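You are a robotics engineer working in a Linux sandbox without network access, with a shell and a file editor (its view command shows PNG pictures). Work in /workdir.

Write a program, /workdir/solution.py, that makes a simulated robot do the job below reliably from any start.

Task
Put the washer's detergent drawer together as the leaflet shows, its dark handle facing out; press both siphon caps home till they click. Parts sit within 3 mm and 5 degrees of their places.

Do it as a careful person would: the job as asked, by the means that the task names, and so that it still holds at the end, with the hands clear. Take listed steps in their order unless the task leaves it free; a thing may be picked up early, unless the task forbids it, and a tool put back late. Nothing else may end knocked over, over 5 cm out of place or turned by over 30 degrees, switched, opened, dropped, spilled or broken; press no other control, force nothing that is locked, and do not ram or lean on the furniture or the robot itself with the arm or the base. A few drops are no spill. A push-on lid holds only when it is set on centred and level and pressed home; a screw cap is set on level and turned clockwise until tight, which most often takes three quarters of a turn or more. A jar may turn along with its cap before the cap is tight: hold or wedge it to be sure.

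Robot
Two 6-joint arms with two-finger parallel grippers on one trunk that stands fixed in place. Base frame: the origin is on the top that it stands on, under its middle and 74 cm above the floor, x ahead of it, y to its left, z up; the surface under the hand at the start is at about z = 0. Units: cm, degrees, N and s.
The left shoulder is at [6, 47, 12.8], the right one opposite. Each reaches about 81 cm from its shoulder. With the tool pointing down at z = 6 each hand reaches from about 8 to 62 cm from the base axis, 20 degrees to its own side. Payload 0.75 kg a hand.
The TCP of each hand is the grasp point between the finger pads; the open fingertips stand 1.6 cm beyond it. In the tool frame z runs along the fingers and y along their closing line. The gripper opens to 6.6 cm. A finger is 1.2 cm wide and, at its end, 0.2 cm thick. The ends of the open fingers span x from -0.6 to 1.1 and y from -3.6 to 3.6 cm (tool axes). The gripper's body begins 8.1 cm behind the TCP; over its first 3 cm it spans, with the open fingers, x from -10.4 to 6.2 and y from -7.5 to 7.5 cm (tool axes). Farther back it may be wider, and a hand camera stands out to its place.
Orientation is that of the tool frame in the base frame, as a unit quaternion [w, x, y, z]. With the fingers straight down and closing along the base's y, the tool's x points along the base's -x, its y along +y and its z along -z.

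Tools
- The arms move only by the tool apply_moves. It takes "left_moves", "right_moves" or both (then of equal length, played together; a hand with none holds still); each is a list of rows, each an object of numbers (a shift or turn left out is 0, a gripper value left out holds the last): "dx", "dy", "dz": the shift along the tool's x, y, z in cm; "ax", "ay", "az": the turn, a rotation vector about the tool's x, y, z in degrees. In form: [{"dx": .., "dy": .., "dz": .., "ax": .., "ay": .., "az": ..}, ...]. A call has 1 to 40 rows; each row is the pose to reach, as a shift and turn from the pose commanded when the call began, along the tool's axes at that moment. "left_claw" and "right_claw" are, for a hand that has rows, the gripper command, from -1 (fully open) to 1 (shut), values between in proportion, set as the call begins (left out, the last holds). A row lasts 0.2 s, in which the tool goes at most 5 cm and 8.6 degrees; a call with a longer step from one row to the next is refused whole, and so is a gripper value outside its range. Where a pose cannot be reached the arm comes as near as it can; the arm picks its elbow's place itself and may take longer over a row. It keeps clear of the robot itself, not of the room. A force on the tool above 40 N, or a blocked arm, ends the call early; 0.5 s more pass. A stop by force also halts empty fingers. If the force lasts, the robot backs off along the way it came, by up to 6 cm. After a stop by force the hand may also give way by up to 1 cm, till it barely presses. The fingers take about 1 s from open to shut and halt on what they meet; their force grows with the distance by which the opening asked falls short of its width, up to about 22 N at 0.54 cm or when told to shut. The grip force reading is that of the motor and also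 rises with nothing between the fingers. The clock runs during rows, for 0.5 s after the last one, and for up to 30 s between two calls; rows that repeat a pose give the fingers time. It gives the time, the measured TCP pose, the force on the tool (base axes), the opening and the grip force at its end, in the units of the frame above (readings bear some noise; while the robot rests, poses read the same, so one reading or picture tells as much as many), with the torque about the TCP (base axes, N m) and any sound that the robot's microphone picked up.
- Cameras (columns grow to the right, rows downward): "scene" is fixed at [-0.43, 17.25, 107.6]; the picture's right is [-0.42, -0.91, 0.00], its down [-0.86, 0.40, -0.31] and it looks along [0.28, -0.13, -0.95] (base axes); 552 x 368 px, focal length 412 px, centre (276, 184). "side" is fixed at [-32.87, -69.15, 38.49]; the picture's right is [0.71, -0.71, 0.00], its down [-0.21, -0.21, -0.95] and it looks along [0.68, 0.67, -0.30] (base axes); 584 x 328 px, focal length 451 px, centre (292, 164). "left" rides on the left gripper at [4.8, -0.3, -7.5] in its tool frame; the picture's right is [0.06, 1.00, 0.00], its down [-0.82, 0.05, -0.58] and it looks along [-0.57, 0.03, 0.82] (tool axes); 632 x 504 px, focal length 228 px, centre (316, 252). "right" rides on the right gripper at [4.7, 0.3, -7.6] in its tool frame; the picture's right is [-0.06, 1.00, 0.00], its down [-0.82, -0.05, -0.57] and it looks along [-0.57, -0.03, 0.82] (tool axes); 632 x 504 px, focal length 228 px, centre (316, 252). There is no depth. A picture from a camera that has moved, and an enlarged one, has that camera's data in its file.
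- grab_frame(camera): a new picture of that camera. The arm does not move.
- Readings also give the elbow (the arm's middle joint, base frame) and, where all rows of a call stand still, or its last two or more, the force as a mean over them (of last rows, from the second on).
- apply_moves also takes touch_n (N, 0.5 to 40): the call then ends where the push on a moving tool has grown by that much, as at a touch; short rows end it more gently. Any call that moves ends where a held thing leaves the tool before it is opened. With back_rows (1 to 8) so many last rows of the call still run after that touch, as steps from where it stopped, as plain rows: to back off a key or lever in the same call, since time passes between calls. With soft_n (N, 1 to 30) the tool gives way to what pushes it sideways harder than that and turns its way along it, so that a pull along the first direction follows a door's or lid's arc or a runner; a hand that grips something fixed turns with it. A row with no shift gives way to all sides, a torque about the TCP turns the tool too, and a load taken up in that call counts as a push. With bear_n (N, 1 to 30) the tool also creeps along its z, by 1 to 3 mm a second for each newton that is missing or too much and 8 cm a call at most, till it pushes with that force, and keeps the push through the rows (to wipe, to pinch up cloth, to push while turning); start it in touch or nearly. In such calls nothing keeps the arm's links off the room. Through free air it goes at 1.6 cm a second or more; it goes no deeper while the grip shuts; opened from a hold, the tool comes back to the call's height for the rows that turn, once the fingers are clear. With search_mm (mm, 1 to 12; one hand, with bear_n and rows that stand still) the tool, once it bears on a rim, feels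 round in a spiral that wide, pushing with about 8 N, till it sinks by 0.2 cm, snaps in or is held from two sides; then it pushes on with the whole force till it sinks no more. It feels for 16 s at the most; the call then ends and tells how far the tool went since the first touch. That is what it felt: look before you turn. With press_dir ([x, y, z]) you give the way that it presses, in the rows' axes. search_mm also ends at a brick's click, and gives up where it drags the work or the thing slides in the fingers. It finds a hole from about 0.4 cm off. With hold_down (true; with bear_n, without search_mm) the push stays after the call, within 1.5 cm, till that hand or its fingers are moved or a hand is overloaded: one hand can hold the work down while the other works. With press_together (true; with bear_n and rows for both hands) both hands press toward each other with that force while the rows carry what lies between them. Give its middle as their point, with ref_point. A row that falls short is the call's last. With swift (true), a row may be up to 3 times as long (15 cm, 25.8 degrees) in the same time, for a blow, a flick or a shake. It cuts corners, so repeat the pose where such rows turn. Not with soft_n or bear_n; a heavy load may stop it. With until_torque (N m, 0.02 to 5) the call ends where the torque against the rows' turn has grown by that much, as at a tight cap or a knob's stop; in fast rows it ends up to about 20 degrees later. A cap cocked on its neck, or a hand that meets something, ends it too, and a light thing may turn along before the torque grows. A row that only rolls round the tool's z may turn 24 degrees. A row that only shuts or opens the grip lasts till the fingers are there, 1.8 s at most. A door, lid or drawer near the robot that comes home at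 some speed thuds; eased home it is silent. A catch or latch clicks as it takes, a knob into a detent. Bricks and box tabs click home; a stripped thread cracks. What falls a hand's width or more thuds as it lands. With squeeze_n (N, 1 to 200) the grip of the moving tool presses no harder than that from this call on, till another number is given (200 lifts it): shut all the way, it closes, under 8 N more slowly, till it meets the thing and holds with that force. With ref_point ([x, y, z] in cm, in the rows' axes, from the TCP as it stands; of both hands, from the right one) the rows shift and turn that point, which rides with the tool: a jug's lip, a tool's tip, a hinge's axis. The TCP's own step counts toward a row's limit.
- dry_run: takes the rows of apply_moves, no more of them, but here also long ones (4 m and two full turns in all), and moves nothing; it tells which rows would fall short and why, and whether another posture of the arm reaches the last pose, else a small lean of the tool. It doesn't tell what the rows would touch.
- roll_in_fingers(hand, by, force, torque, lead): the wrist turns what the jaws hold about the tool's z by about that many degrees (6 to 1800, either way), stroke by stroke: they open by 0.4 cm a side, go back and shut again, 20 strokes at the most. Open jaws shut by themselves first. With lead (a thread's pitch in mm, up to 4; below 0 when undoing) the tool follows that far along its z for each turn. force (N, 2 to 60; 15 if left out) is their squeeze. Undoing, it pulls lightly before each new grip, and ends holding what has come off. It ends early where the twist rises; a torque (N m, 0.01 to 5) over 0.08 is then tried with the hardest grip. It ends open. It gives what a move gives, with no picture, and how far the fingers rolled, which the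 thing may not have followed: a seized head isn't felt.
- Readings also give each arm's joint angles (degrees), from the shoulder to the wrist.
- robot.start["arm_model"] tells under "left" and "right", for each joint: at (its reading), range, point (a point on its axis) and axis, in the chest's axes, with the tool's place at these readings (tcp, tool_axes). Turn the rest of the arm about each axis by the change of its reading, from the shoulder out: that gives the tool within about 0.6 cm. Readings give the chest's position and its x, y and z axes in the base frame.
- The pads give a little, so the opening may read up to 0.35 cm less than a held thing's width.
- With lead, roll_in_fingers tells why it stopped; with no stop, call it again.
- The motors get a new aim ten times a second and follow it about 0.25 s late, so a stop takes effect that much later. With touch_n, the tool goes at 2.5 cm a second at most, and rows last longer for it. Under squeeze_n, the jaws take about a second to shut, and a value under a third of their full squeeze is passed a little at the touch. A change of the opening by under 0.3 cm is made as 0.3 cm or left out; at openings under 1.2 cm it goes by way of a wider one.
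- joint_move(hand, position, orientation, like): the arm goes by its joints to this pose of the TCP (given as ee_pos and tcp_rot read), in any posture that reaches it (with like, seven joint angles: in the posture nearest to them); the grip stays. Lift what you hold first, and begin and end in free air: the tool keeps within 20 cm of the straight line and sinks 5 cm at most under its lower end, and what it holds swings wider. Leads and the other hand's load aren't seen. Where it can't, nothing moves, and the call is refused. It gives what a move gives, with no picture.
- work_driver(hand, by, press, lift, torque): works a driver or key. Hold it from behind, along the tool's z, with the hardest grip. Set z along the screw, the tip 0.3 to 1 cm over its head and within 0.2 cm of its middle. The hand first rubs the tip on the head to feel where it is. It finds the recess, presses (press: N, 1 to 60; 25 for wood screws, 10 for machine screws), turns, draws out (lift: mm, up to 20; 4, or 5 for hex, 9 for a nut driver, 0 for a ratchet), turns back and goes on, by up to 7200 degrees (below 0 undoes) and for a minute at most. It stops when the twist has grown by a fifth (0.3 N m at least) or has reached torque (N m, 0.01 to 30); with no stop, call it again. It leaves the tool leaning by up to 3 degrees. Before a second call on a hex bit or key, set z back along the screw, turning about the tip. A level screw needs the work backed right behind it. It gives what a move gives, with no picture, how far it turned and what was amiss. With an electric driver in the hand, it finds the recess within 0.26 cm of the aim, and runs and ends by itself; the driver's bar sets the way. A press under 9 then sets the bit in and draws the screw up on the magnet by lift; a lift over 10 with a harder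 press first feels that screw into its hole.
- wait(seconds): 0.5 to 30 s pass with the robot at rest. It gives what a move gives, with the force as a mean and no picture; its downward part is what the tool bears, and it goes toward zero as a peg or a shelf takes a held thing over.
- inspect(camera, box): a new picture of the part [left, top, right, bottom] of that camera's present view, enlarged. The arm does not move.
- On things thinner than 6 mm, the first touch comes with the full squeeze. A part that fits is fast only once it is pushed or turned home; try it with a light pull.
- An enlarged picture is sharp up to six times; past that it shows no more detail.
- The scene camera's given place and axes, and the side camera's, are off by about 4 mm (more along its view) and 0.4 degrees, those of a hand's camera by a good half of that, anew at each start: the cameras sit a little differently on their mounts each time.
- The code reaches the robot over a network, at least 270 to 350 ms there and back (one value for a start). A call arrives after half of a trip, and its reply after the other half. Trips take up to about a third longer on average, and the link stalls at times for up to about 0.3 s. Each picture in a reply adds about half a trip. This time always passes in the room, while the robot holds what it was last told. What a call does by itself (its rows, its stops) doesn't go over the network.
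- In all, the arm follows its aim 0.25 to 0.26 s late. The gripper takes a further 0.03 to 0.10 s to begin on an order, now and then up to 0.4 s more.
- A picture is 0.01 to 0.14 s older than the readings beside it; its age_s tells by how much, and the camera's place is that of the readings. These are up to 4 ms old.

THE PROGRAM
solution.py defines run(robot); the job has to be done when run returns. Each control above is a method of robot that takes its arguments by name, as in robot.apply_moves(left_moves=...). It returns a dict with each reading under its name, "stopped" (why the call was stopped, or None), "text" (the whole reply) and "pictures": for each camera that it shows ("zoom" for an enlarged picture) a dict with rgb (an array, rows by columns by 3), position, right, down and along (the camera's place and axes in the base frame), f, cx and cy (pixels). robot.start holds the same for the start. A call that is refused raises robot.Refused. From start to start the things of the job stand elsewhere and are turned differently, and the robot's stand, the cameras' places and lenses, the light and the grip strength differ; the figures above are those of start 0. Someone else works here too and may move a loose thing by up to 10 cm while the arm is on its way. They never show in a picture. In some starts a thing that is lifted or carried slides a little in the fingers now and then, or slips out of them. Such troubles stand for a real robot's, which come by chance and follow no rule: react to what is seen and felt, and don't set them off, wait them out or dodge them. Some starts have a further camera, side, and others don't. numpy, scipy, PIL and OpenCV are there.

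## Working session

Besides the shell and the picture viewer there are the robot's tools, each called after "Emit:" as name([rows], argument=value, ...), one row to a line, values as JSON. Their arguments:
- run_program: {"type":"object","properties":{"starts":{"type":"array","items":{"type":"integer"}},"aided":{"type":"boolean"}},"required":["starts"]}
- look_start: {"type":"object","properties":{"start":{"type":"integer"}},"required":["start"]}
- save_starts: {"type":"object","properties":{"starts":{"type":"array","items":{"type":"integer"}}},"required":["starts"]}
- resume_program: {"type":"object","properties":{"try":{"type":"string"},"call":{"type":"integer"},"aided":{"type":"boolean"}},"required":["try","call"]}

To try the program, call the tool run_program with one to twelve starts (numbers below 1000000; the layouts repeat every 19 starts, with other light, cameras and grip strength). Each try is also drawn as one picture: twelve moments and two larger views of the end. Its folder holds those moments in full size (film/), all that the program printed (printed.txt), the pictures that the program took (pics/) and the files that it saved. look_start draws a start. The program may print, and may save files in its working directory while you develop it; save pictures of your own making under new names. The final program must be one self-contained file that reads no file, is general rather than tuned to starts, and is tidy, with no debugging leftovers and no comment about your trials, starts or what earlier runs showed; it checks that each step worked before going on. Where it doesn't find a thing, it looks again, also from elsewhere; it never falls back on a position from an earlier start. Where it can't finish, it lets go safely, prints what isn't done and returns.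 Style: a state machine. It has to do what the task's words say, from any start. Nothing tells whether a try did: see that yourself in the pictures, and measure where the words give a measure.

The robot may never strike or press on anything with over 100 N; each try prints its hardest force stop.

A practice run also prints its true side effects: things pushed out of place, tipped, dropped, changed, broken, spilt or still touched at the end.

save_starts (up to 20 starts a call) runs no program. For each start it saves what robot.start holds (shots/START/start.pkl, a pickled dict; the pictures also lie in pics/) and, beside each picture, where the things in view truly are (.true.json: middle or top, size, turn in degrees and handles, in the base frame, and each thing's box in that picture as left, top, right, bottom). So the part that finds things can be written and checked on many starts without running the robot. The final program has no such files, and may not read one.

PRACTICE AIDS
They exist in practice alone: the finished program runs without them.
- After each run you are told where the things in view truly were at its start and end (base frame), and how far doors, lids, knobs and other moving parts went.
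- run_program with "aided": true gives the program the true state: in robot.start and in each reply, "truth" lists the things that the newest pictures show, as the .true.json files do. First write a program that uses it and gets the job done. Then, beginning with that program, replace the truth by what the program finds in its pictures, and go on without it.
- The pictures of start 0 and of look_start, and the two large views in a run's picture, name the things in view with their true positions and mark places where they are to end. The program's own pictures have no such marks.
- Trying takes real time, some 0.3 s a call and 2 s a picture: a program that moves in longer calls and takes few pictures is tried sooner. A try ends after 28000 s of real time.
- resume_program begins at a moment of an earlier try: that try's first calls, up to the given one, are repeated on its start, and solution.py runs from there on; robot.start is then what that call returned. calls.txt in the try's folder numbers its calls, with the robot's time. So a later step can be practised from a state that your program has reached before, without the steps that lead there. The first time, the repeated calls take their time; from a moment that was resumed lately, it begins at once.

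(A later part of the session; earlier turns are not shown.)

```bash
cd /workdir; cat dev/p50_plan.py dev/p60_world.py
```

```text
# ----------------------------------------------------------------------------
# Planning: ways through free air, grips, and places to look from
# ----------------------------------------------------------------------------

MARGIN = 2.0
STAND_OFF = 6.0
PAST_FINGERS = unit((-0.2, 0, 1))
Move = collections.namedtuple("Move", "cost thing hand grip start end purpose")


def plan_route(hand, room, goal, rng, margin=MARGIN):
    """Joint readings that lead the arm to `goal` clear of the room, or None."""
    start, opening, load = hand.joints(), hand.opening(), hand.load_balls()

    def clearance(q):
        return room.clearance(hand.calibration.links(q), opening, load)

    ends = [(q, clearance(q)) for q in (start, goal)]
    if ends[1][1] < 0:
        return None

    def is_free(q):
        need = min([margin] + [c + 0.15 * np.abs(q - end) @ LEVERS for end, c in ends])
        return clearance(q) >= need - 0.3

    def passable(route):
        points = [a + (b - a) * t for a, b in itertools.pairwise([start] + route)
                  for t in np.linspace(0, 1, 2 + int(np.abs(b - a) @ LEVERS / 2.5))]
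        return all(is_free(points[i]) for i in rng.permutation(len(points)))

    if passable([goal]):
        return [goal]
    for spread in np.linspace(3, 40, 400):
        swerves = spread * (rng.normal(size=(2, 6)) * (0.4, 0.3, 0.6, 0.5, 0.5, 1.0) - (0, 0.9, 0, 0, 0, 0))
        route = [np.clip(q, JOINT_LOW + 3, JOINT_HIGH - 3) for q in np.array([start, goal]) + swerves] + [goal]
        if passable(route):
            return next(r for r in (route[1:], route[::2], route) if passable(r))
    return None


def strain(hand, room, T, opening, least=0.1):
    """How awkward a tool pose is for a hand; infinite where it cannot be taken."""
    q = hand.calibration.readings_for(T)
    if q is None or headroom(q) < 1.5 or q[2] < JOINT_LOW[2] + 6:
        return math.inf
    if room.clearance(hand.calibration.links(q), opening) < least:
        return math.inf
    return float(ramp(headroom(q), 8, 2) + ramp(q[2], 50, 26) + ramp(q[4], 35, 14))


def stood_off(T, distance=STAND_OFF):
    return T @ shift(z=-distance)


def viewpoints(hand, room, middle, rng, fault, distances=(19, 28), leans=(0, 60), margin=MARGIN):
    """Joint readings, best first, for the hand's camera to look at a point; `fault(q, eye)` rates them."""
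    lens, found = hand.calibration.mount()[:3, 3], []
    for _ in range(1500):
        attitude = tool_down(rng.uniform(0, 360), rng.uniform(*leans)) @ turn("z", rng.uniform(0, 360))
        T = pose(middle) @ attitude @ pose(-rng.uniform(*distances) * PAST_FINGERS - lens)
        cost = strain(hand, room, T, FULL_OPENING, margin)
        if cost < math.inf:
            q = hand.calibration.readings_for(T)
            found.append((cost + fault(q, carry(T, lens)) + abs(q[3]) / 150 + abs(q[5]) / 300, q))
    return [q for cost, q in sorted(found, key=lambda item: item[0])[:8] if cost < math.inf]


def behind_balls(eye, points, balls):
    """Which points these balls hide from an eye."""
    way, to_balls = points - eye, balls[:, :3] - eye
    length = np.linalg.norm(way, axis=1)
    along = to_balls @ (way / length[:, None]).T
    nearest = np.clip(along, 0, length)
    return ((to_balls ** 2).sum(1)[:, None] - 2 * along * nearest + nearest ** 2 < (balls[:, 3:] + 0.35) ** 2).any(0)


def grip_strain(hand, room, T, opening, rise):
    """The strain of coming to a tool pose, and of rising from it with a load."""
    if T[2, 2] > -0.45 or abs(T[2, 1]) > 0.3:
        return math.inf
    cost = (angle_between(T[:3, 2], -UP) / 40) ** 2 + 12 * abs(T[2, 1])
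    for weight, place, least in ((1, T, 0.1), (0.3, stood_off(T), 0.6), (0.3, shift(z=rise) @ T, 0.1)):
        cost += weight * strain(hand, room, place, opening, least)
        if cost == math.inf:
            break
    return cost


def swivelled(thing, T, angle):
    middle = carry(T, thing.shape.middle)
    return pose(middle) @ turn("z", angle) @ pose(-middle) @ T


def holds(hands, room, thing, T, among=None, swivels=(0,), rise=3.0, letting_go=False):
    """For each (hand, grip) that suits a thing at T: the cost, and the thing's like pose for that grip."""
    swivels = [angle for angle in swivels
               if angle == 0 or room.gap(part_balls(thing.shape, swivelled(thing, T, angle)), table=False) > 0.3]
    likes = [(abs(angle) / 10, swivelled(thing, T, angle) @ twin) for angle in swivels for twin in thing.twins]
    room, found = room.plus(thing.shape, T), {}
    for hand, grip in itertools.product(hands, thing.grips) if among is None else among:
        opening = grip.loose if letting_go else grip.wide
        costs = [extra + grip_strain(hand, room, like @ grip.T, opening, rise) for extra, like in likes]
        if min(costs) < math.inf:
            found[hand, grip] = min(costs), likes[int(np.argmin(costs))][1]
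    return found


def seat_holds(hands, room, part, drawer_pose, among=None):
    """The holds with which a part can be set into the drawer."""
    seat = shift(z=part.let_go) @ drawer_pose @ part.seat
    found = holds(hands, room, part, seat, among, rise=part.hurdles[0] + 1.5 - part.let_go, letting_go=True)
    return {key: (cost, shift(z=-part.let_go) @ T) for key, (cost, T) in found.items()}


def least_cost(found):
    return min((cost for cost, _ in found.values()), default=math.inf)


def cheapest(moves):
    return min((move for move in moves if move), key=lambda move: move.cost, default=None)


def best_move(thing, picks, places, purpose):
    return cheapest(Move(picks[key][0] + places[key][0], thing, *key, picks[key][1], places[key][1], purpose)
                    for key in picks if key in places)


def plan_parking(hands, room, part, picks, seats, rng, keep_off=None):
    """A move of a part to a free spot from which it can go on into its seat, if `seats` has any."""
    moves = []
    for _ in range(2000):
        place = shift(rng.uniform(12, 52), rng.uniform(-38, 38)) @ turn("z", rng.uniform(0, 360)) @ part.rest
        balls = part_balls(part.shape, place)
        if room.gap(balls, table=False) < 3.0 or (keep_off is not None and ball_gap(balls, keep_off) < 12):
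            continue
        onward = best_move(part, holds(hands, room, part, place, seats), seats, "seat")
        first = (onward or not seats) and best_move(part, picks, holds(hands, room, part, place, picks), "park")
        if first:
            way = np.linalg.norm(place[:3, 3] - part.T[:3, 3])
            moves.append(first._replace(cost=first.cost + (onward.cost if onward else 0) + 1.5 + way / 40))
        if len(moves) == 15:
            break
    return cheapest(moves)


def plan_shove(world, parts, rng):
    """A slide of the drawer, short if it can be, after which these parts can be set in."""
    hands, drawer = world.hands, world.drawer
    room = world.room(drawer)
    picks = holds(hands, room, drawer, drawer.T, rise=0)
    usable = {part: None if part.stands else holds(hands, world.room(part), part, part.T) or None for part in parts}
    floor = min(1.0, room.gap(part_balls(drawer.shape, drawer.T), table=False))
    moves = []
    for count in range(600):
        far = 1.0 if count < 300 else 2.5
        heading, distance, angle = rng.uniform(0, 360), 4.2 * far * math.sqrt(rng.random()), rng.uniform(-26, 26) * far
        step = distance * turn("z", heading)[:3, 0]
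        way = [pose(t * step) @ swivelled(drawer, drawer.T, t * angle) for t in (0.33, 0.66, 1)]
        if any(room.gap(part_balls(drawer.shape, T), table=False) < floor for T in way):
            continue
        after, cost = room.plus(drawer.shape, way[-1]), abs(angle) / 15
        for part in parts:
            if cost < math.inf:
                cost += least_cost(seat_holds(hands, after, part, way[-1], usable[part]))
        move = cost < math.inf and best_move(drawer, picks, holds(hands, room, drawer, way[-1], picks, rise=0), "shove")
        if move:
            moves.append(move._replace(cost=0.5 * move.cost + cost))
        if len(moves) == 15 or (moves and count == 299):
            break
    return cheapest(moves)


def plan_move(world, part, rng):
    """The next move on the way to seating a part, or None if there is none."""
    hands, room = world.hands, world.room(part)
    picks = holds(hands, room, part, part.T, swivels=part.swivels)
    if not picks:
        return plan_clearing(world, part, rng)
    seats = seat_holds(hands, room, part, world.drawer.T)
    best = best_move(part, picks, seats, "seat")
    if seats and part.stands and not (best and best.cost < least_cost(seats) + 3.0):
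        best = cheapest([best, plan_parking(hands, room, part, picks, seats, rng)])
    to_come = [other for other in world.parts if not other.seated]
    return best or plan_shove(world, to_come, rng) or plan_shove(world, [part], rng)


def plan_clearing(world, part, rng):
    """A move of another part that keeps the hands from getting at this one."""
    hands = world.hands
    for other in world.parts:
        if other is not part and other.stands and not other.seated and other.T is not None:
            if holds(hands, world.room(part, other), part, part.T, swivels=part.swivels):
                room = world.room(other)
                picks = holds(hands, room, other, other.T, swivels=other.swivels)
                seats = seat_holds(hands, room, other, world.drawer.T)
                return plan_parking(hands, room, other, picks, seats, rng, part_balls(part.shape, part.T))
    return None
# ----------------------------------------------------------------------------
# What is known of the table, and the looks that keep it up to date
# ----------------------------------------------------------------------------

GOOD_FIT = 0.55


def globe(middle, radius):
    """Points that span a ball."""
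    return middle + radius * np.r_[np.eye(3), -np.eye(3), unit(list(itertools.product((-1, 1), repeat=3)))]


class World:
    """The hands, and the things where they were last seen."""

    def __init__(self, robot):
        self.link = Link(robot)
        self.hands = [Hand(self.link, side) for side in SIDE]
        self.drawer, self.leaflet, self.holder, self.parts = make_drawer(), make_leaflet(), make_holder(), make_parts()
        self.things = [self.leaflet, self.drawer, self.holder] + self.parts
        self.gate = next(part for part in self.parts if part.name == "gate")
        self.lenses = {name: View(picture) for name, picture in robot.start["pictures"].items()}
        self.gains = {"scene": white_balance(self.lenses["scene"].rgb)}

    def other(self, hand):
        return next(other for other in self.hands if other is not hand)

    def known(self, *but):
        return [thing for thing in self.things if thing.T is not None and thing not in but]

    def room(self, *but, beside=None):
        """The room without these things and what the hands hold; with the other arm, if it is for the hand `beside`."""
        held = [hand.load for hand in self.hands]
        groups = [(np.eye(4), FURNITURE)] + [(thing.T, thing.shape.boxes) for thing in self.known(*but, *held)]
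        if self.leaflet.T is not None:
            groups.append((self.leaflet.T @ inv(self.leaflet.rest), [block(-21, 21, LEAFLET_DEPTH - 4, 40, 0, 26)]))
            wall = self.leaflet.T[0, 3] + LEAFLET_DEPTH
            groups.append((np.eye(4), [block(wall, wall + 20, -99, 99, -9, 150)]))
        if beside is None:
            return Room(groups)
        other = self.other(beside)
        if other.load is not None:
            groups.append((other.load.T, other.load.shape.boxes))
        return Room(groups, other.balls())

    def view(self, hand=None, around=None):
        """A picture from a hand's camera or else the scene's, enlarged around these points if any are given."""
        name = hand.side if hand else "scene"
        lens, box = self.lenses[name], None
        if around is not None:
            c = carry(inv(hand.camera() if hand else lens.told), around)
            u = np.clip(lens.project(c), 0, lens.size)
            part = max((np.ptp(u, axis=0) / lens.size).max(), 1 / 6, lens.f / max(c[:, 2].mean(), 1.0) / 40)
            if part < 0.9:
                corner = np.clip((u.min(0) + u.max(0) - part * lens.size) / 2, 0, (1 - part) * lens.size)
                box = [int(round(v)) for v in (*corner, *(corner + part * lens.size))]
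        picture = self.link.picture(name, box)
        view = View(picture, Node(hand.camera()) if hand else None, self.gains.get(name, 1.0))
        view.blind = self._arms_in(view, hand)
        return view

    def _arms_in(self, view, own):
        """Where the arms hide the table. The fingers' outline is taken from their dark paint."""
        height, width = view.blind.shape
        eye, grid = view.camera.T[:3, 3], np.stack(np.meshgrid(np.arange(1.5, width, 4), np.arange(1.5, height, 4)), -1)
        far = eye + 200 * view.rays(grid.reshape(-1, 2))
        fingers = np.concatenate([hand.balls()[:FINGER_BALLS] + (0, 0, 0, 0.25) for hand in self.hands])
        arms = np.concatenate([hand.balls()[FINGER_BALLS:] for hand in self.hands if hand is not own])
        arms, fingers = (cv2.resize(behind_balls(eye, far, balls).reshape(grid.shape[:2]).astype(np.float32), (width, height))
                         for balls in (arms, fingers))
        dark = cv2.morphologyEx((likeness(view.soft, "dark") > 0.6).astype(np.float32), cv2.MORPH_OPEN, np.ones((3, 3)))
        return np.maximum(arms, fingers * cv2.dilate(dark, np.ones((5, 5))))

    def put(self, thing, T):
        """Note a thing's pose. The holder of the plates is where the gate stands."""
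        if thing is self.gate and not thing.lifted:
            self.holder.T = None if T is None else T @ inv(thing.rest)
        thing.T = T

    def join(self, part):
        """A seated part is from then on seen as a piece of the drawer."""
        part.seated, part.T = True, None
        self.drawer.shape = Assembly(self.drawer.body, [(some.shape, some.seat) for some in self.parts if some.seated])

    def confirm(self, thing, T, hand=None, doubtful=True):
        """Look closely at whether a thing rests near T, and if so keep its exact pose."""
        was = thing.T
        view = self.view(hand, globe(carry(T, thing.shape.middle), thing.radius + 1.5))
        reach = 0.6 + thing.radius / 20
        for attempt in range(2):
            self.put(thing, T)
            starts = [[(thing, T @ move)] for move in [np.eye(4), *thing.lookalikes]]
            quality, _ = best_fit([(view, thing)], starts, lambda: [table_tie(thing)], self.known(), reach,
                                  1.0 if doubtful else 0.75)
            if quality > (GOOD_FIT if attempt else 0.72):
                self.put(thing, thing.T)
                return True
            T = thing.T if quality > GOOD_FIT or not doubtful else next(iter(self.guesses(thing, view)), T)
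        self.put(thing, was)
        return False

    def guesses(self, thing, view):
        return Silhouette(view, thing, self.known(self.holder)).guesses()

    def seek(self, thing, view, hand=None):
        """Look for a thing anywhere in a view."""
        guesses = self.guesses(thing, view)
        if thing is self.leaflet and guesses:
            thing.T = guesses[0]
            return True
        thing.examined = False
        return any(self.confirm(thing, T, hand) for T in guesses)

    def scene_views(self, whole, near, radius):
        """Ever more trouble to find a thing: near where it was, in the whole picture, and bit by bit."""
        if near is not None:
            yield self.view(around=globe(near, radius + 8))
        yield whole
        for x, y in itertools.product((28, 8, 48), (22, -22, 0, -42, 42)):
            yield self.view(around=globe(np.array([x, y, 2.0]), 15))

    def survey(self, wanted=()):
        """Check with the scene camera where everything is, `wanted` things closely. Returns what it cannot find."""
        view = self.view()
        loose = [part for part in self.parts if not part.seated and all(hand.load is not part for hand in self.hands)]
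        lost = {}
        for thing in [self.drawer, self.leaflet] + sorted(loose, key=lambda part: (part.shape.colour == "grey", -part.radius)):
            if thing.T is None:
                lost[thing] = None
            elif thing is not self.leaflet:
                rate = Silhouette(view, thing, self.known(self.holder)).rate(place_of(thing, thing.T)[None])[0]
                if (thing in wanted or rate < 0.2) and not self.confirm(thing, thing.T, doubtful=False):
                    lost[thing] = thing.middle()
        for thing in lost:
            if thing is not self.drawer:
                self.put(thing, None)
        missing = []
        for thing, near in lost.items():
            if thing.shape.colour == "grey" and self.holder.T is not None:
                near = self.holder.middle()
            if not any(self.seek(thing, some) for some in self.scene_views(view, near, thing.radius)):
                missing.append(thing)
        return missing
```

```bash
cd /workdir; cat dev/p70_skills.py dev/p80_machine.py dev/x_debug.py
```

```text
# ----------------------------------------------------------------------------
# What the hands can do
# ----------------------------------------------------------------------------

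PRESS_GRIPS = top_grips(shift(z=CAP_LENGTH + 0.5), 0.0, (0, 12, 24, 36))
RIM_POINTS = np.array([[x, y, RIM] for x in (-8.5, 0, 8.5) for y in (-10, -3.3, 3.3, 10) if x or abs(y) == 10])


def height(part, place):
    """How far the highest foot of a part is above a place."""
    return carry(inv(place) @ part.T, part.feet)[:, 2].max()


class Skills:
    """Single steps of the job. Each checks its result and raises Trouble if that is wrong."""

    def __init__(self, world):
        self.world, self.rng = world, np.random.default_rng(0)

    def home(self, hand):
        return pose((26, -47 * SIDE[hand.side], 27)) @ tool_down(0)

    def go(self, hand, goals, margin=MARGIN, room=None):
        """Take the arm through free air to the first of these joint readings that it can get to."""
        room = room or self.world.room(beside=hand)
        for goal in goals:
            route = None if goal is None else plan_route(hand, room, goal, self.rng, margin)
            if route:
                return hand.travel(route)
        raise Trouble(f"the {hand.side} arm finds no free way")

    def go_to(self, hand, T):
        self.go(hand, [hand.calibration.readings_for(T)])

    def go_home(self, *hands):
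        for hand in hands or self.world.hands:
            if gap(hand.tool(), self.home(hand))[0] > 6:
                self.go_to(hand, self.home(hand))

    def sight(self, hand, view):
        """Take over where a view's camera has turned out to be."""
        hand.drift = view.camera.T @ inv(hand.calibration.camera(hand.joints()))
        hand.track_load()

    def calibrate(self, hand):
        """Learn how the arm truly stands, from looks at the drawer in varied postures."""
        world, calibration, drawer = self.world, hand.calibration, self.world.drawer
        for _ in range(10):
            margin = 2.5 if len(calibration.sightings) > 1 else 5.0
            fault = lambda q, eye: -0.4 * np.linalg.slogdet(calibration.doubt(q))[1]
            self.go(hand, viewpoints(hand, world.room(beside=hand), drawer.middle(), self.rng, fault,
                                     (24, 34), (0, 45), margin), margin)
            view = world.view(hand, globe(drawer.middle(), drawer.radius + margin))
            if hand.side not in world.gains:
                world.gains[hand.side] = white_balance(view.rgb)
                view = world.view(hand, globe(drawer.middle(), drawer.radius + margin))
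            q, told = hand.joints(), view.camera.T
            errors = [np.zeros(6), *self.rng.multivariate_normal(np.zeros(6), calibration.doubt(q), 14)]
            quality, covariance = best_fit([(view, drawer)], [[(view.camera, told @ from_twist(e))] for e in errors],
                                           lambda: [Tie(view.camera, 2, 5)], world.known(), 2.4, 0.85)
            if quality > 0.7:
                calibration.learn(q, view.camera.T, covariance)
            if len(calibration.sightings) == 5:
                return
        raise Trouble(f"the {hand.side} camera does not see the drawer well")

    def look(self, hands, thing, around=None):
        """Find a thing that rests on the table, and the hands relative to it. Returns their views."""
        world, was = self.world, thing.T
        views = [world.view(hand, globe(thing.middle(), thing.radius + 2.0) if around is None else around) for hand in hands]
        if refit(views, thing, world.known()) < GOOD_FIT:
            thing.T = was
            raise Trouble(f"the {thing.name} is not where it was")
        world.put(thing, thing.T)
        for hand, view in zip(hands, views):
            self.sight(hand, view)
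        return views

    def examine(self, part):
        """Find out which way round a part lies, by a look at either of its two telling sides."""
        world, options = self.world, []
        others = world.known(part)

        def fault(q, eye):
            costs = []
            for T in (part.T, part.T @ part.face.backward):
                spots = carry(T, part.face.spots)
                angle = angle_between(eye - spots.mean(0), T[:3, :3] @ part.face.normal)
                costs.append(math.inf if angle > 64 else angle / 20 + 10 * (1 - in_sight(eye, spots, others).mean()))
            return min(costs)

        for hand in sorted(world.hands, key=lambda hand: SIDE[hand.side] * part.T[1, 3]):
            goals = viewpoints(hand, world.room(beside=hand), part.middle(), self.rng, fault, (19, 34), (25, 65))
            for _ in range(2 if goals else 0):
                self.go(hand, goals)
                verdict = facing(self.look([hand], part)[0], part, others)
                if verdict:
                    part.T, part.examined = part.T if verdict > 0 else part.T @ part.face.backward, True
                    return
                goals = goals[3:] or goals
            self.go_home(hand)
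        raise Trouble(f"cannot see which way round the {part.name} lies")

    def take(self, move):
        """Grip a thing on the table."""
        hand, thing, grip = move.hand, move.thing, move.grip
        like = inv(thing.T) @ move.start
        self.go_home(self.world.other(hand))
        hand.open(grip.wide)
        self.go_to(hand, stood_off(move.start @ grip.T))
        self.look([hand], thing)
        hand.step(stood_off(thing.T @ like @ grip.T, 2.5), learn=True)
        self.look([hand], thing)
        T = thing.T @ like @ grip.T
        hand.settle(T, 0.15, way=T[:3, 2], tries=3)
        aside, above = hand.miss(thing.T @ like @ grip.T)
        if aside > 0.5 or abs(above) > 0.45:
            raise Trouble(f"the fingers do not get around the {thing.name}")
        slip = to_twist(inv(thing.T @ like @ grip.T) @ hand.tool())
        hand.shut()
        if not grip.width - 0.5 < hand.opening() < grip.width + 0.4:
            raise Trouble(f"the fingers have not closed on the {thing.name}")
        hand.load, hand.grip = thing, grip.T @ from_twist(slip * (1, 0, 1, 0, 1, 0))

    def lift(self, hand, height=3.5):
        hand.load.lifted = True
        hand.step(shift(z=height) @ hand.tool(), pace=0.3)

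    def let_go(self, hand, grip):
        hand.open(grip.loose)
        hand.step(stood_off(hand.tool(), 2.0), pace=0.3)
        hand.step(stood_off(hand.tool(), STAND_OFF - 2.0))

    def lay_down(self, move):
        """Put the held part on the table."""
        hand, T = move.hand, move.end @ move.hand.grip
        self.go_to(hand, shift(z=3.5) @ T)
        hand.settle(shift(z=0.8) @ T, 0.25, tries=2)
        hand.go_on(shift(z=-0.15) @ T)
        self.let_go(hand, move.grip)
        move.thing.T = move.end

    def post_watcher(self, hand, seat):
        """Have the other hand watch, from the side, how the held part meets the drawer."""
        world, part, watcher = self.world, hand.load, self.world.other(hand)
        places = [shift(z=height) @ seat for height in (part.let_go, part.hurdles[0] + 0.5)]
        poses = [place @ hand.grip for place in places]
        arms = [arm_balls(hand.links(hand.reach(T)), FULL_OPENING / 2) for T in poses + [stood_off(poses[0])]]
        room = world.room(beside=watcher)
        room = Room(room.groups, np.concatenate([room.balls, *arms]))
        clouds = [carry(place, part.shape.corners) for place in places] + [carry(world.drawer.T, RIM_POINTS)]
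        others, across, lens = world.known(part), poses[0][:3, 1], world.lenses[watcher.side]
        middle = np.concatenate(clouds[:2]).mean(0)

        def fault(q, eye):
            links, cost = watcher.calibration.links(q), 0.0
            fingers = arm_balls(links, FULL_OPENING)[:FINGER_BALLS]
            for weight, points, arm in zip((3, 7, 3), clouds, (arms[0], arms[1], arms[1])):
                pixels = lens.project(carry(inv(links[3] @ watcher.calibration.mount()), points))
                seen = ((pixels > 15) & (pixels < lens.size - 15)).all(1) & ~behind_balls(eye, points, np.r_[arm, fingers])
                cost += weight * (1 - (seen & in_sight(eye, points + 0.2 * unit(eye - points), others)).mean())
            way = eye - middle
            return cost + 3 * (1 - abs(unit(way) @ across)) + abs(angle_between(way, UP) - 50) / 25 + np.linalg.norm(way) / 14

        watcher.open(FULL_OPENING)
        self.go(watcher, viewpoints(watcher, room, middle, self.rng, fault, (19, 36), (25, 70)))

    def observe(self, hand, part):
        """Find the drawer, a part that is at it and both hands, relative to one another."""
        world, hands = self.world, [hand, self.world.other(hand)]
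        around = np.r_[globe(part.middle(), part.radius + 1.5), globe(carry(world.drawer.T, part.seat[:3, 3]), 9.0)]
        views, was = self.look(hands, world.drawer, around), part.T
        if refit_held(views, part, hand.tool(), world.known()) < 0.45:
            part.T = was
            raise Trouble(f"the {part.name} is not to be seen")
        fit([(view, thing) for view in views for thing in (part, world.drawer)],
            [Tie(view.camera, 0.1, 0.15) for view in views] + [free_tie(part)], world.known(), 0.15)
        if hand.load is part:
            hand.grip = inv(part.T) @ views[0].camera.T @ inv(hand.calibration.mount())
        for some, view in zip(hands, views):
            self.sight(some, view)

    def lower(self, hand, place, level, end, stride):
        """Lower the held part, which is at a level above a place, to the height `end` or till it meets resistance."""
        free = hand.bearing()

        def blocked():
            return hand.bearing() > free + 7 or height(hand.load, place) > level + 1.3

        while height(hand.load, place) > end:
            level -= float(np.clip(height(hand.load, place) - end, 0.15, stride))
            hand.go_on(shift(z=level) @ place @ hand.grip)
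            if blocked():
                hand.send([], rests=6)
                if blocked():
                    break
        return level

    def insert(self, move):
        """Set the held part into the drawer, lining it up anew wherever it catches."""
        world, hand, part = self.world, move.hand, move.thing
        like = inv(world.drawer.T) @ move.end
        self.go_to(hand, shift(z=part.hurdles[0] + 3.0) @ move.end @ hand.grip)
        self.post_watcher(hand, move.end)
        self.observe(hand, part)
        hurdle, misses = part.hurdles[0], 0
        while misses < 12:
            if gap(hand.grip, move.grip.T)[1] > 18:
                raise Trouble(f"the {part.name} has turned in the fingers")
            hand.approach(shift(z=hurdle + 0.6) @ world.drawer.T @ like @ hand.grip)
            self.observe(hand, part)
            aside = carry(turn("z", 137 * misses), (0.015 * max(misses - 2, 0), 0, 0))
            place = world.drawer.T @ pose(aside) @ part.bias @ like
            hand.settle(shift(z=hurdle + 0.35) @ place @ hand.grip, 0.05 + 0.005 * part.radius, carry(inv(hand.grip), part.feet))
            level = self.lower(hand, place, hurdle + 0.35, max(hurdle - 0.5, part.let_go - 0.15), 0.35)
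            self.observe(hand, part)
            if height(part, place) > hurdle - 0.2:
                misses += 1
                hurdle = max([hurdle] + [h for h in part.hurdles if h < height(part, place) + 0.3])
                continue
            ahead = [h for h in part.hurdles if h < hurdle - 0.5]
            self.lower(hand, place, level, ahead[0] + 0.9 if ahead else part.let_go - 0.15, 0.9)
            self.observe(hand, part)
            hurdle = height(part, place)
            if hurdle < part.let_go + 0.25:
                return
            if ahead and hurdle < ahead[0] + 1.3:
                hurdle = ahead[0]
            else:
                misses += 1
        raise Trouble(f"the {part.name} does not go in")

    def release(self, move):
        """Let go of a part in the drawer, and see that it sits in its place."""
        world, part = self.world, move.thing
        seat = world.drawer.T @ part.seat
        self.let_go(move.hand, move.grip)
        part.T = min((seat @ twin for twin in part.twins), key=lambda T: gap(T, part.T)[1])
        like = inv(world.drawer.T) @ part.T
        self.observe(move.hand, part)
        off = inv(world.drawer.T @ like) @ part.T
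        if np.linalg.norm(carry(off, part.shape.middle) - part.shape.middle) > 0.3 or angle_between(off[:3, 2], UP) > 4:
            raise Trouble(f"the {part.name} does not sit in its place")
        world.join(part)

    def press(self, cap):
        """Press a cap down with the shut fingertips till it clicks."""
        world, seat = self.world, self.world.drawer.T @ cap.seat
        options = holds(world.hands, world.room(), cap, seat, itertools.product(world.hands, PRESS_GRIPS), letting_go=True)
        if not options:
            raise Trouble(f"no hand reaches the top of the {cap.name}")
        (hand, grip), (_, like) = min(options.items(), key=lambda item: item[1][0])
        over_cap, clicks = inv(world.drawer.T) @ like @ grip.T, world.link.clicks
        self.go_home(world.other(hand))
        hand.shut()
        self.go_to(hand, shift(z=3.0) @ world.drawer.T @ over_cap)
        self.look([hand], world.drawer)
        T = world.drawer.T @ over_cap
        hand.settle(T, 0.15, hand.TIPS[:1], tries=3)
        hand.go_on(shift(z=-0.8) @ T)
        for force in (8, 12, 16, 20, 25, 30):
            if world.link.clicks == clicks:
                hand.push(-force * UP)
        cap.clicked = world.link.clicks > clicks
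        hand.step(shift(z=3.0) @ T, pace=0.3)

    def shove(self, move):
        """Slide the held drawer over the table."""
        hand = move.hand
        for _ in range(2):
            hand.step(shift(z=0.1) @ move.end @ hand.grip, pace=0.15)
        self.let_go(hand, move.grip)
        self.world.put(move.thing, move.end)

    def get_clear(self, hand):
        """Draw a hand straight back from whatever it is near, with its load if it still has one."""
        if hand.load is self.world.drawer or (hand.load is not None and hand.opening() < 0.12):
            hand.load = None
        if self.world.room(beside=hand).clearance(hand.links(), hand.opening(), hand.load_balls()) > 2.5:
            return
        if hand.load is None:
            hand.open(min(FULL_OPENING, hand.opening() + 1.0))
            hand.step(stood_off(hand.tool(), 4.0), pace=0.3)
        else:
            lowest = moved_balls(hand.tool(), hand.load_balls())[:, 2].min()
            hand.step(shift(z=max(0.5, 8.0 - lowest)) @ hand.tool(), pace=0.3)
# ----------------------------------------------------------------------------
# The job, as a state machine: each state does its work and names the next
# ----------------------------------------------------------------------------

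class Job:
    def __init__(self, robot):
        self.world = World(robot)
        self.skills = Skills(self.world)
        self.part = self.move = None
        self.setbacks = 0

    def run(self):
        state = self.clear_view
        while state:
            try:
                state = state()
            except Trouble as trouble:
                print(f"Setback: {trouble}.")
                self.setbacks += 1
                state = self.recover if self.setbacks < 8 else None

    def recover(self):
        for hand in self.world.hands:
            self.skills.get_clear(hand)
        self.skills.go_home()
        if any(hand.load for hand in self.world.hands):
            self.world.survey([self.world.drawer])
            seats = seat_holds([self.move.hand], self.world.room(), self.move.thing, self.world.drawer.T)
            key = self.move.hand, self.move.grip
            if key in seats:
                self.move = self.move._replace(end=seats[key][1])
                return self.insert
            return None
        return self.choose

    def clear_view(self):
        for hand in self.world.hands:
            hand.step(self.skills.home(hand), pace=0.8)
        return self.survey

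    def survey(self):
        missing = self.world.survey()
        if missing:
            raise Trouble(f"cannot find the {missing[0].name}")
        return self.calibrate

    def calibrate(self):
        for hand in self.world.hands:
            self.skills.calibrate(hand)
            self.skills.go_home(hand)
        return self.choose

    def choose(self):
        self.skills.go_home()
        self.part = next((part for part in self.world.parts if not part.seated), None)
        if self.part is None:
            return None
        missing = self.world.survey([self.world.drawer, self.part])
        if missing:
            raise Trouble(f"cannot find the {missing[0].name}")
        if self.part.face and not self.part.examined:
            self.skills.examine(self.part)
        self.move = plan_move(self.world, self.part, self.skills.rng)
        if self.move is None:
            raise Trouble(f"no hand can take the {self.part.name}")
        return self.take

    def take(self):
        self.skills.take(self.move)
        return {"seat": self.insert, "park": self.lay_down, "shove": self.shove}[self.move.purpose]

    def lay_down(self):
        self.skills.lift(self.move.hand)
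        self.skills.lay_down(self.move)
        return self.choose

    def shove(self):
        self.skills.shove(self.move)
        return self.choose

    def insert(self):
        self.skills.lift(self.move.hand)
        self.skills.insert(self.move)
        self.skills.release(self.move)
        return self.press if self.part.let_go else self.choose

    def press(self):
        self.skills.press(self.part)
        return self.choose


def run(robot):
    Job(robot).run()
import pickle, sys, time, traceback, os
np.set_printoptions(precision=2, suppress=True, linewidth=200)
_LOG = open('log.txt', 'w'); _S = dict(n=0, calls=0, pics=0, world=None, depth=0, t0=time.time()); _KEEP = {}
_print = print
def print(*a):
    w = _S['world']
    _print('%4d %5.0f' % (_S['calls'], w.link.reply.get('time_s', 0) if w else 0), *a, file=_LOG, flush=True)
def _say(*a):
    print(*a); _print(*a)
def _draw(view, edges, text):
    im = np.ascontiguousarray((255 * (view.rgb.clip(0, 255) / 255) ** 0.75).astype(np.uint8))
    for e in edges:
        if e.view is not view or not len(e.p): continue
        u = view.pixels(carry(e.part.T, e.p))
        ok = ((np.abs(e.misfit()[0]) < 2 * e.sharpness()[:, None]) * e.weight).max(1) > 0.2
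        for q, o, v in zip(u, ok, e.open):
            cv2.circle(im, tuple(int(x) for x in np.round(q * 16)), 14, (0, 255, 255) if o else (255, 0, 0) if v else (255, 0, 255), -1, cv2.LINE_AA, 4)
    cv2.putText(im, text, (5, 20), 0, 0.6, (255, 255, 0), 2)
    return im[..., ::-1]
_PAIRS = {}
_fit = fit
def share(edges):
    return soundness(edges)
def fit(pairs, ties, others, reach):
    for v, p in pairs: _PAIRS.setdefault(v, {})[p] = list(others)
    return _fit(pairs, ties, others, reach)
def _flush(tag):
    out = []
    for v, parts in _PAIRS.items():
        ed = [Edges(v, p, [o for o in oth if o.T is not None]).search(4) for p, oth in parts.items() if p.T is not None]
        txt = '%d:%s ' % (v.number, v.name[0]) + ' '.join('%s%.2f' % (e.part.name[:2], share([e])) for e in ed)
        cv2.imwrite('v%03d.jpg' % v.number, _draw(v, ed, txt + ' ' + tag), [1, 88]); out.append(txt)
        _KEEP[v.number].update(fitted=v.camera.T, poses={t.name: t.T for t in _S['world'].things})
    _PAIRS.clear()
    return ' | '.join(out)
_view = World.view
def _view2(self, hand=None, around=None):
    v = _view(self, hand, around); _S['n'] += 1; v.number, v.name = _S['n'], hand.side if hand else 'scene'
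    _KEEP[v.number] = dict(name=v.name, png=cv2.imencode('.png', v.rgb.clip(0, 255).astype(np.uint8))[1], blind=np.packbits(v.blind > 0), f=v.f, centre=v.centre, camera=v.camera.T,
                           before={t.name: t.T for t in self.things}, seated=[p.name for p in self.parts if p.seated], tools=[h.tool() for h in self.hands], loads=[h.load and h.load.name for h in self.hands], q=[h.joints() for h in self.hands], call=_S['calls'])
    return v
World.view = _view2
def _fmt(T):
    v = to_twist(T); return '[%.2f %.2f %.2f|%.1f %.1f %.1f]' % (*v[:3], *np.degrees(v[3:]))
def _wrap(cls, name, after=None, before=None):
    f = getattr(cls, name, None)
    if f is None: return
    def g(self, *a, **k):
        if before: print(before(self, *a, **k))
        try:
            r = f(self, *a, **k)
        except Trouble as t:
            if not hasattr(t, 'said'): t.said = True; print('  !!', name, t, _flush(name))
            raise
        if name == 'look' and len(a[0]) == 2: return r
        if after: print(' ', name, after(self, r, *a, **k), _flush(name))
        return r
    g.__name__ = name
    setattr(cls, name, g)
def _rel(part):
    w = _S['world']; T = inv(w.drawer.T @ part.seat) @ part.T
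    return _fmt(min((T @ t for t in part.twins), key=lambda X: gap(X, np.eye(4))[1]))
def _mv(m): return '%s %s %s cost %.1f lean %.0f>%.0f' % (m.purpose, m.thing.name, m.hand.side, m.cost, angle_between((m.start @ m.grip.T)[:3, 2], -UP), angle_between((m.end @ m.grip.T)[:3, 2], -UP))
def _drift(h): return _fmt(inv(h.calibration.links(h.joints())[3]) @ h.tool())
_wrap(World, 'confirm', lambda s, r, t, *a, **k: '%s %s %s' % (t.name, r, None if t.T is None else place_of(t, t.T).round(1)))
_wrap(Calibration, 'learn', before=lambda s, q, c, cov: '  learn %s %s %s' % (s.side, _fmt(inv(s.camera(q)) @ c), _flush('cal')))
_wrap(Skills, 'look', lambda s, r, h, t, a=None: '%s %s drift %s' % (t.name, place_of(t, t.T).round(1), _drift(h[0])))
_wrap(Skills, 'examine', lambda s, r, p: '%s %s' % (p.name, place_of(p, p.T).round(1)))
_wrap(Skills, 'take', lambda s, r, m: 'opening %.2f slip %s' % (m.hand.opening(), _fmt(inv(m.grip.T) @ m.hand.grip)), lambda s, m: 'TAKE ' + _mv(m))
_wrap(Skills, 'observe', lambda s, r, h, p: '%s grip %s dr %s' % (_rel(p), _fmt(inv(_S['job'].move.grip.T) @ h.grip) if h.load is p else '', place_of(s.world.drawer, s.world.drawer.T).round(1)))
_wrap(Skills, 'press', lambda s, r, p: p.clicked)
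_ARM = []
_send = Hand._send_rows
def _send2(self, path, options):
    _send(self, path, options)
    _ARM.append((_S['calls'], self.side, self.aim, self.target, self.joints(), self.lead.copy(), len(path)))
    if self.load is not None and getattr(self.load, 'seat', None) is not None and np.linalg.norm((inv(_S['world'].drawer.T @ self.load.seat) @ self.load.T)[:2, 3]) < 2:
        print('      at', _rel(self.load), np.round(self.link.reply[self.side + '_ft_force']))
Hand._send_rows = _send2
class _Robot:
    def __init__(s, r): s.r, s.start, s.Refused = r, r.start, r.Refused
    def __getattr__(s, n):
        def g(**k):
            _S['calls'] += 1; r = getattr(s.r, n)(**k)
            odd = {k: v for k, v in r.items() if k not in s.start and k not in ('pictures', 'truth', 'text') and v is not None and 'mean' not in k and 'joints allow' not in k and 'so far' not in k and k != 'taken' and 'times; it' not in k}
            if odd or r.get('stopped'): print('   reply', n, odd, r.get('stopped'))
            if r.get('truth'): _S['truth'] = r['truth']
            return r
        return g
def run(robot):
    try:
        job = _S['job'] = Job(_Robot(robot)); _S['world'] = job.world
        job.run()
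    except Exception:
        print(traceback.format_exc()); _print(traceback.format_exc()[-300:])
    print(_flush('end'))
    pickle.dump(_ARM, open('arm.pkl', 'wb'))
    pickle.dump(_KEEP, open('views.pkl', 'wb'))
    _say('calls', _S['calls'], 'real %.0f' % (time.time() - _S['t0']), 'seated', sum(p.seated for p in _S['world'].parts))
```

```bash
cd /workdir; cat dev/ed.py dev/lg.sh dev/rec.py
```

```text
def edit(p,*pairs):
    p='dev/'+p; s=open(p).read()
    for a,b in pairs:
        if isinstance(a,tuple):
            i=s.index(a[0]); j=s.index(a[1],i) if a[1] else len(s); s=s[:i]+b+s[j:]
        else:
            assert a in s,(p,a); s=s.replace(a,b)
    open(p,'w').write(s)
#!/bin/bash
# lg.sh RUNDIR FROM TO [grep -v pattern]
grep -v -E "^ +(File|r = |self\.|~|job|state)${4:+|$4}" runs/$1/log.txt | awk -v a=${2:-0} -v b=${3:-99999} '$1+0>=a && $1+0<=b' | sed -E 's/-0\./-./g; s/([ [|a-z])0\./\1./g; s/ +/ /g' | cut -c1-200
from lib import *
_K={}
def record(run):
    if run not in _K: _K[run]=pickle.load(open(f'runs/{run}/views.pkl','rb'))
    return _K[run]
def rview(run,n,fitted=True):
    k=record(run)[n]; T=k['fitted'] if fitted and 'fitted' in k else k['camera']
    rgb=cv2.imdecode(k['png'],1)
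    v=View(dict(rgb=rgb,f=k['f'],cx=k['centre'][0]+.5,cy=k['centre'][1]+.5,position=T[:3,3],right=T[:3,0],down=T[:3,1],along=T[:3,2]))
    v.blind=np.unpackbits(k['blind'])[:v.blind.size].reshape(v.blind.shape).astype(np.float32); v.k=k
    return v
def rthings(run,n,key='poses'):
    k=record(run)[n]; th={t.name:t for t in [make_drawer(),make_leaflet(),make_holder()]+make_parts()}
    for nm,T in k.get(key,k['before']).items(): th[nm].T=T
    return th
class _Still:
    Refused=RuntimeError
    def __init__(s,L): s.start=pickle.load(open(f'shots/{L}/start.pkl','rb'))
def set_joints(w,h,q):
    T=chain(h.side,q)[3]; w.link.reply=dict(w.link.reply); x,y,z,ww=Rotation.from_matrix(T[:3,:3]).as_quat()
    w.link.reply[h.side+'_ee_pos'],w.link.reply[h.side+'_tcp_rot']=T[:3,3],[ww,x,y,z]
def rworld(run,n,key='poses'):
    k=record(run)[n]; w=World(_Still(int(run.split('start')[1])%19))
    for t in w.things: t.T=k.get(key,k['before'])[t.name]
    for p in w.parts:
        if p.name in k['seated']: w.join(p)
    for i,h in enumerate(w.hands):
        set_joints(w,h,k['q'][i])
        ks=[v for v in record(run).values()][-60:]
        E=np.array([joints_for(h.side,v['tools'][i])-v['q'][i] for v in ks if joints_for(h.side,v['tools'][i]) is not None]); h.calibration.offsets[:6]=np.median(E,0)
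    return w
```

```bash
cd /workdir; sed -n '/def go_on/,/def approach/p' dev/bak21/p45_hand.py; grep -n "joint_move" -r dev/*.py dev/bak21/*.py | cut -c1-220 | head -8; ls runs | tail -12; ls dev; cat dev/lib.py | head -40
```

```text
    def go_on(self, T, rests=2):
        """Carry an approach on to T, with no joint turning back."""
        line, lead = self._line(self.links(self.target)[3], T, 0.3), self.aim - self.target
        self.target = line[-1]
        self.send([q + lead for q in line], rests=rests)

    def miss(self, T, points=TIPS):
        """How far points of the tool's frame are from where T would put them: sideways, and upward."""
        off = carry(self.tool(), points) - carry(T, points)
        return np.linalg.norm(off[:, :2], axis=1).max(), off[:, 2].mean()

    def settle(self, T, within, points=TIPS, way=-UP, tries=6):
        """Approach T till the points are `within` cm of their places sideways, and nearly so in height."""
        for count in range(tries):
            self.approach(T, way)
            aside, above = self.miss(T, points)
            if aside <= within * (1 + 0.15 * count) and abs(above) <= 0.2:
                return

    def push(self, force):
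        """Press with the fingertips, by bending the soft joints as that force (N) would."""
        q = self.joints()
        tip = lambda joints: carry(self.links(joints)[3], self.TIPS[0]) / 100
        torque = np.array([(tip(q + nudge) - tip(q)) @ force / math.radians(0.01) for nudge in 0.01 * np.eye(6)])
        lead = self.lead.mean(0) + (self.lead[1] - self.lead[0]) / 2 * np.clip(torque / self.STIFFNESS * 200, -1, 1)
        self.send([q + lead + np.degrees(torque / self.STIFFNESS)], pace=0.15, rests=1)

    def open(self, width):
        self.load = self.grip = None
        self.send([], rests=1, **{f"{self.side}_claw": max(-1.0, 1 - 2 * width / FULL_OPENING)})

    def shut(self):
        self.send([], rests=2, **{f"{self.side}_claw": 1.0})
dev/p45_hand.py:129:        self.link.act("joint_move", hand=self.side, position=T[:3, 3].tolist(), orientation=[w, x, y, z],
020_start14
020_start17
020_start5
020_start6
021_start0
021_start1
021_start13
021_start2
021_start3
021_start4
021_start5
021_start7
bak21
build.py
ed.py
lg.sh
lib.py
meas0.py
mos.py
old_020.py
old_021.py
p00_head.py
p10_geom.py
p15_kin.py
p17_calib.py
p20_shapes.py
p25_things.py
p30_vision.py
p35_find.py
p40_room.py
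p45_hand.py
p50_plan.py
p60_world.py
p70_skills.py
p80_machine.py
rec.py
sc.py
seatrel.py
sheetlog.py
t1.py
t10.py
t11.py
t12.py
t13.py
t14.py
t15.py
t16.py
t17.py
t18.py
t2.py
t20.py
t21.py
t22.py
t23.py
t24.py
t25.py
t26.py
t27.py
t28.py
t29.py
t3.py
t30.py
t31.py
t32.py
t33.py
t4.py
t5.py
t6.py
t7.py
t8.py
t9.py
truth.py
vs.py
x_base.py
x_collect.py
x_debug.py
x_repeat.py
x_servo.py
import glob,os,pickle,sys,json,time
from PIL import Image,ImageDraw
_d=os.path.dirname(os.path.abspath(__file__))
for _f in sorted(glob.glob(_d+'/p[0-9][0-9]_*.py')):
    exec(compile(open(_f).read(),_f,'exec'))
if os.path.exists('tmp/a.png'): os.remove('tmp/a.png')
np.set_printoptions(precision=2,suppress=True,linewidth=170)
def draw(view,edges,k=2,text='',crop=None):
    im=cv2.resize(view.rgb.clip(0,255).astype(np.uint8),None,fx=k,fy=k,interpolation=cv2.INTER_CUBIC)
    for e in edges:
        if e.view is not view or not len(e.p): continue
        u=view.pixels(carry(e.part.T,e.p))
        if hasattr(e,'found'):
            ok=((np.abs(e.misfit()[0])<2*e.sharpness()[:,None])*e.weight).max(1)>0.2; op=e.open
        else: ok=op=np.ones(len(u),bool)
        for q,o,v in zip(u,ok,op):
            cv2.circle(im,tuple(np.round(((q+.5)*k-.5)*16).astype(int)),16,(0,255,255) if o else (255,0,0) if v else (255,0,255),-1,cv2.LINE_AA,4)
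    if crop is not None: im=np.ascontiguousarray(im[int(crop[1]*k):int(crop[3]*k),int(crop[0]*k):int(crop[2]*k)])
    if text: cv2.putText(im,text,(5,20),0,0.6,(255,255,0),2)
    return im
def sheet(ims,cols,out='tmp/a.png',w=None):
    if w: ims=[cv2.resize(i,(w,int(i.shape[0]*w/i.shape[1])),interpolation=cv2.INTER_AREA) for i in ims]
    h=max(i.shape[0] for i in ims); w=max(i.shape[1] for i in ims); rows=(len(ims)+cols-1)//cols
    W=np.zeros((h*rows,w*cols,3),np.uint8)
    for j,i in enumerate(ims): W[j//cols*h:j//cols*h+i.shape[0],j%cols*w:j%cols*w+i.shape[1]]=i
    Image.fromarray(W).save(out)
def wire(view,T,boxes,im,k,col=(255,0,0)):
    for b in boxes:
        c=np.array([[b[i,0],b[j,1],b[l,2]] for i in (0,1) for j in (0,1) for l in (0,1)])
        u=((view.pixels(carry(T,c))+.5)*k-.5)*16
        for i in range(8):
            for m in (1,2,4):
                if not i&m: cv2.line(im,tuple(u[i].astype(int)),tuple(u[i|m].astype(int)),col,1,cv2.LINE_AA,4)
def darkmask(rgb):
    m=(cv2.GaussianBlur(rgb.astype(np.float32),(0,0),1).max(2)<42).astype(np.uint8)
    m=cv2.morphologyEx(m,cv2.MORPH_OPEN,np.ones((7,7),np.uint8))
    return cv2.dilate(m,np.ones((7,7),np.uint8)).astype(np.float32)
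def rect(view,T,o,ea,eb,ra,rb,k=120,text='',grid=0.5):
    a=np.arange(ra[0],ra[1],1/k); b=np.arange(rb[1],rb[0],-1/k)
    P=np.array(o,float)+a[None,:,None]*np.array(ea)+b[:,None,None]*np.array(eb)
```

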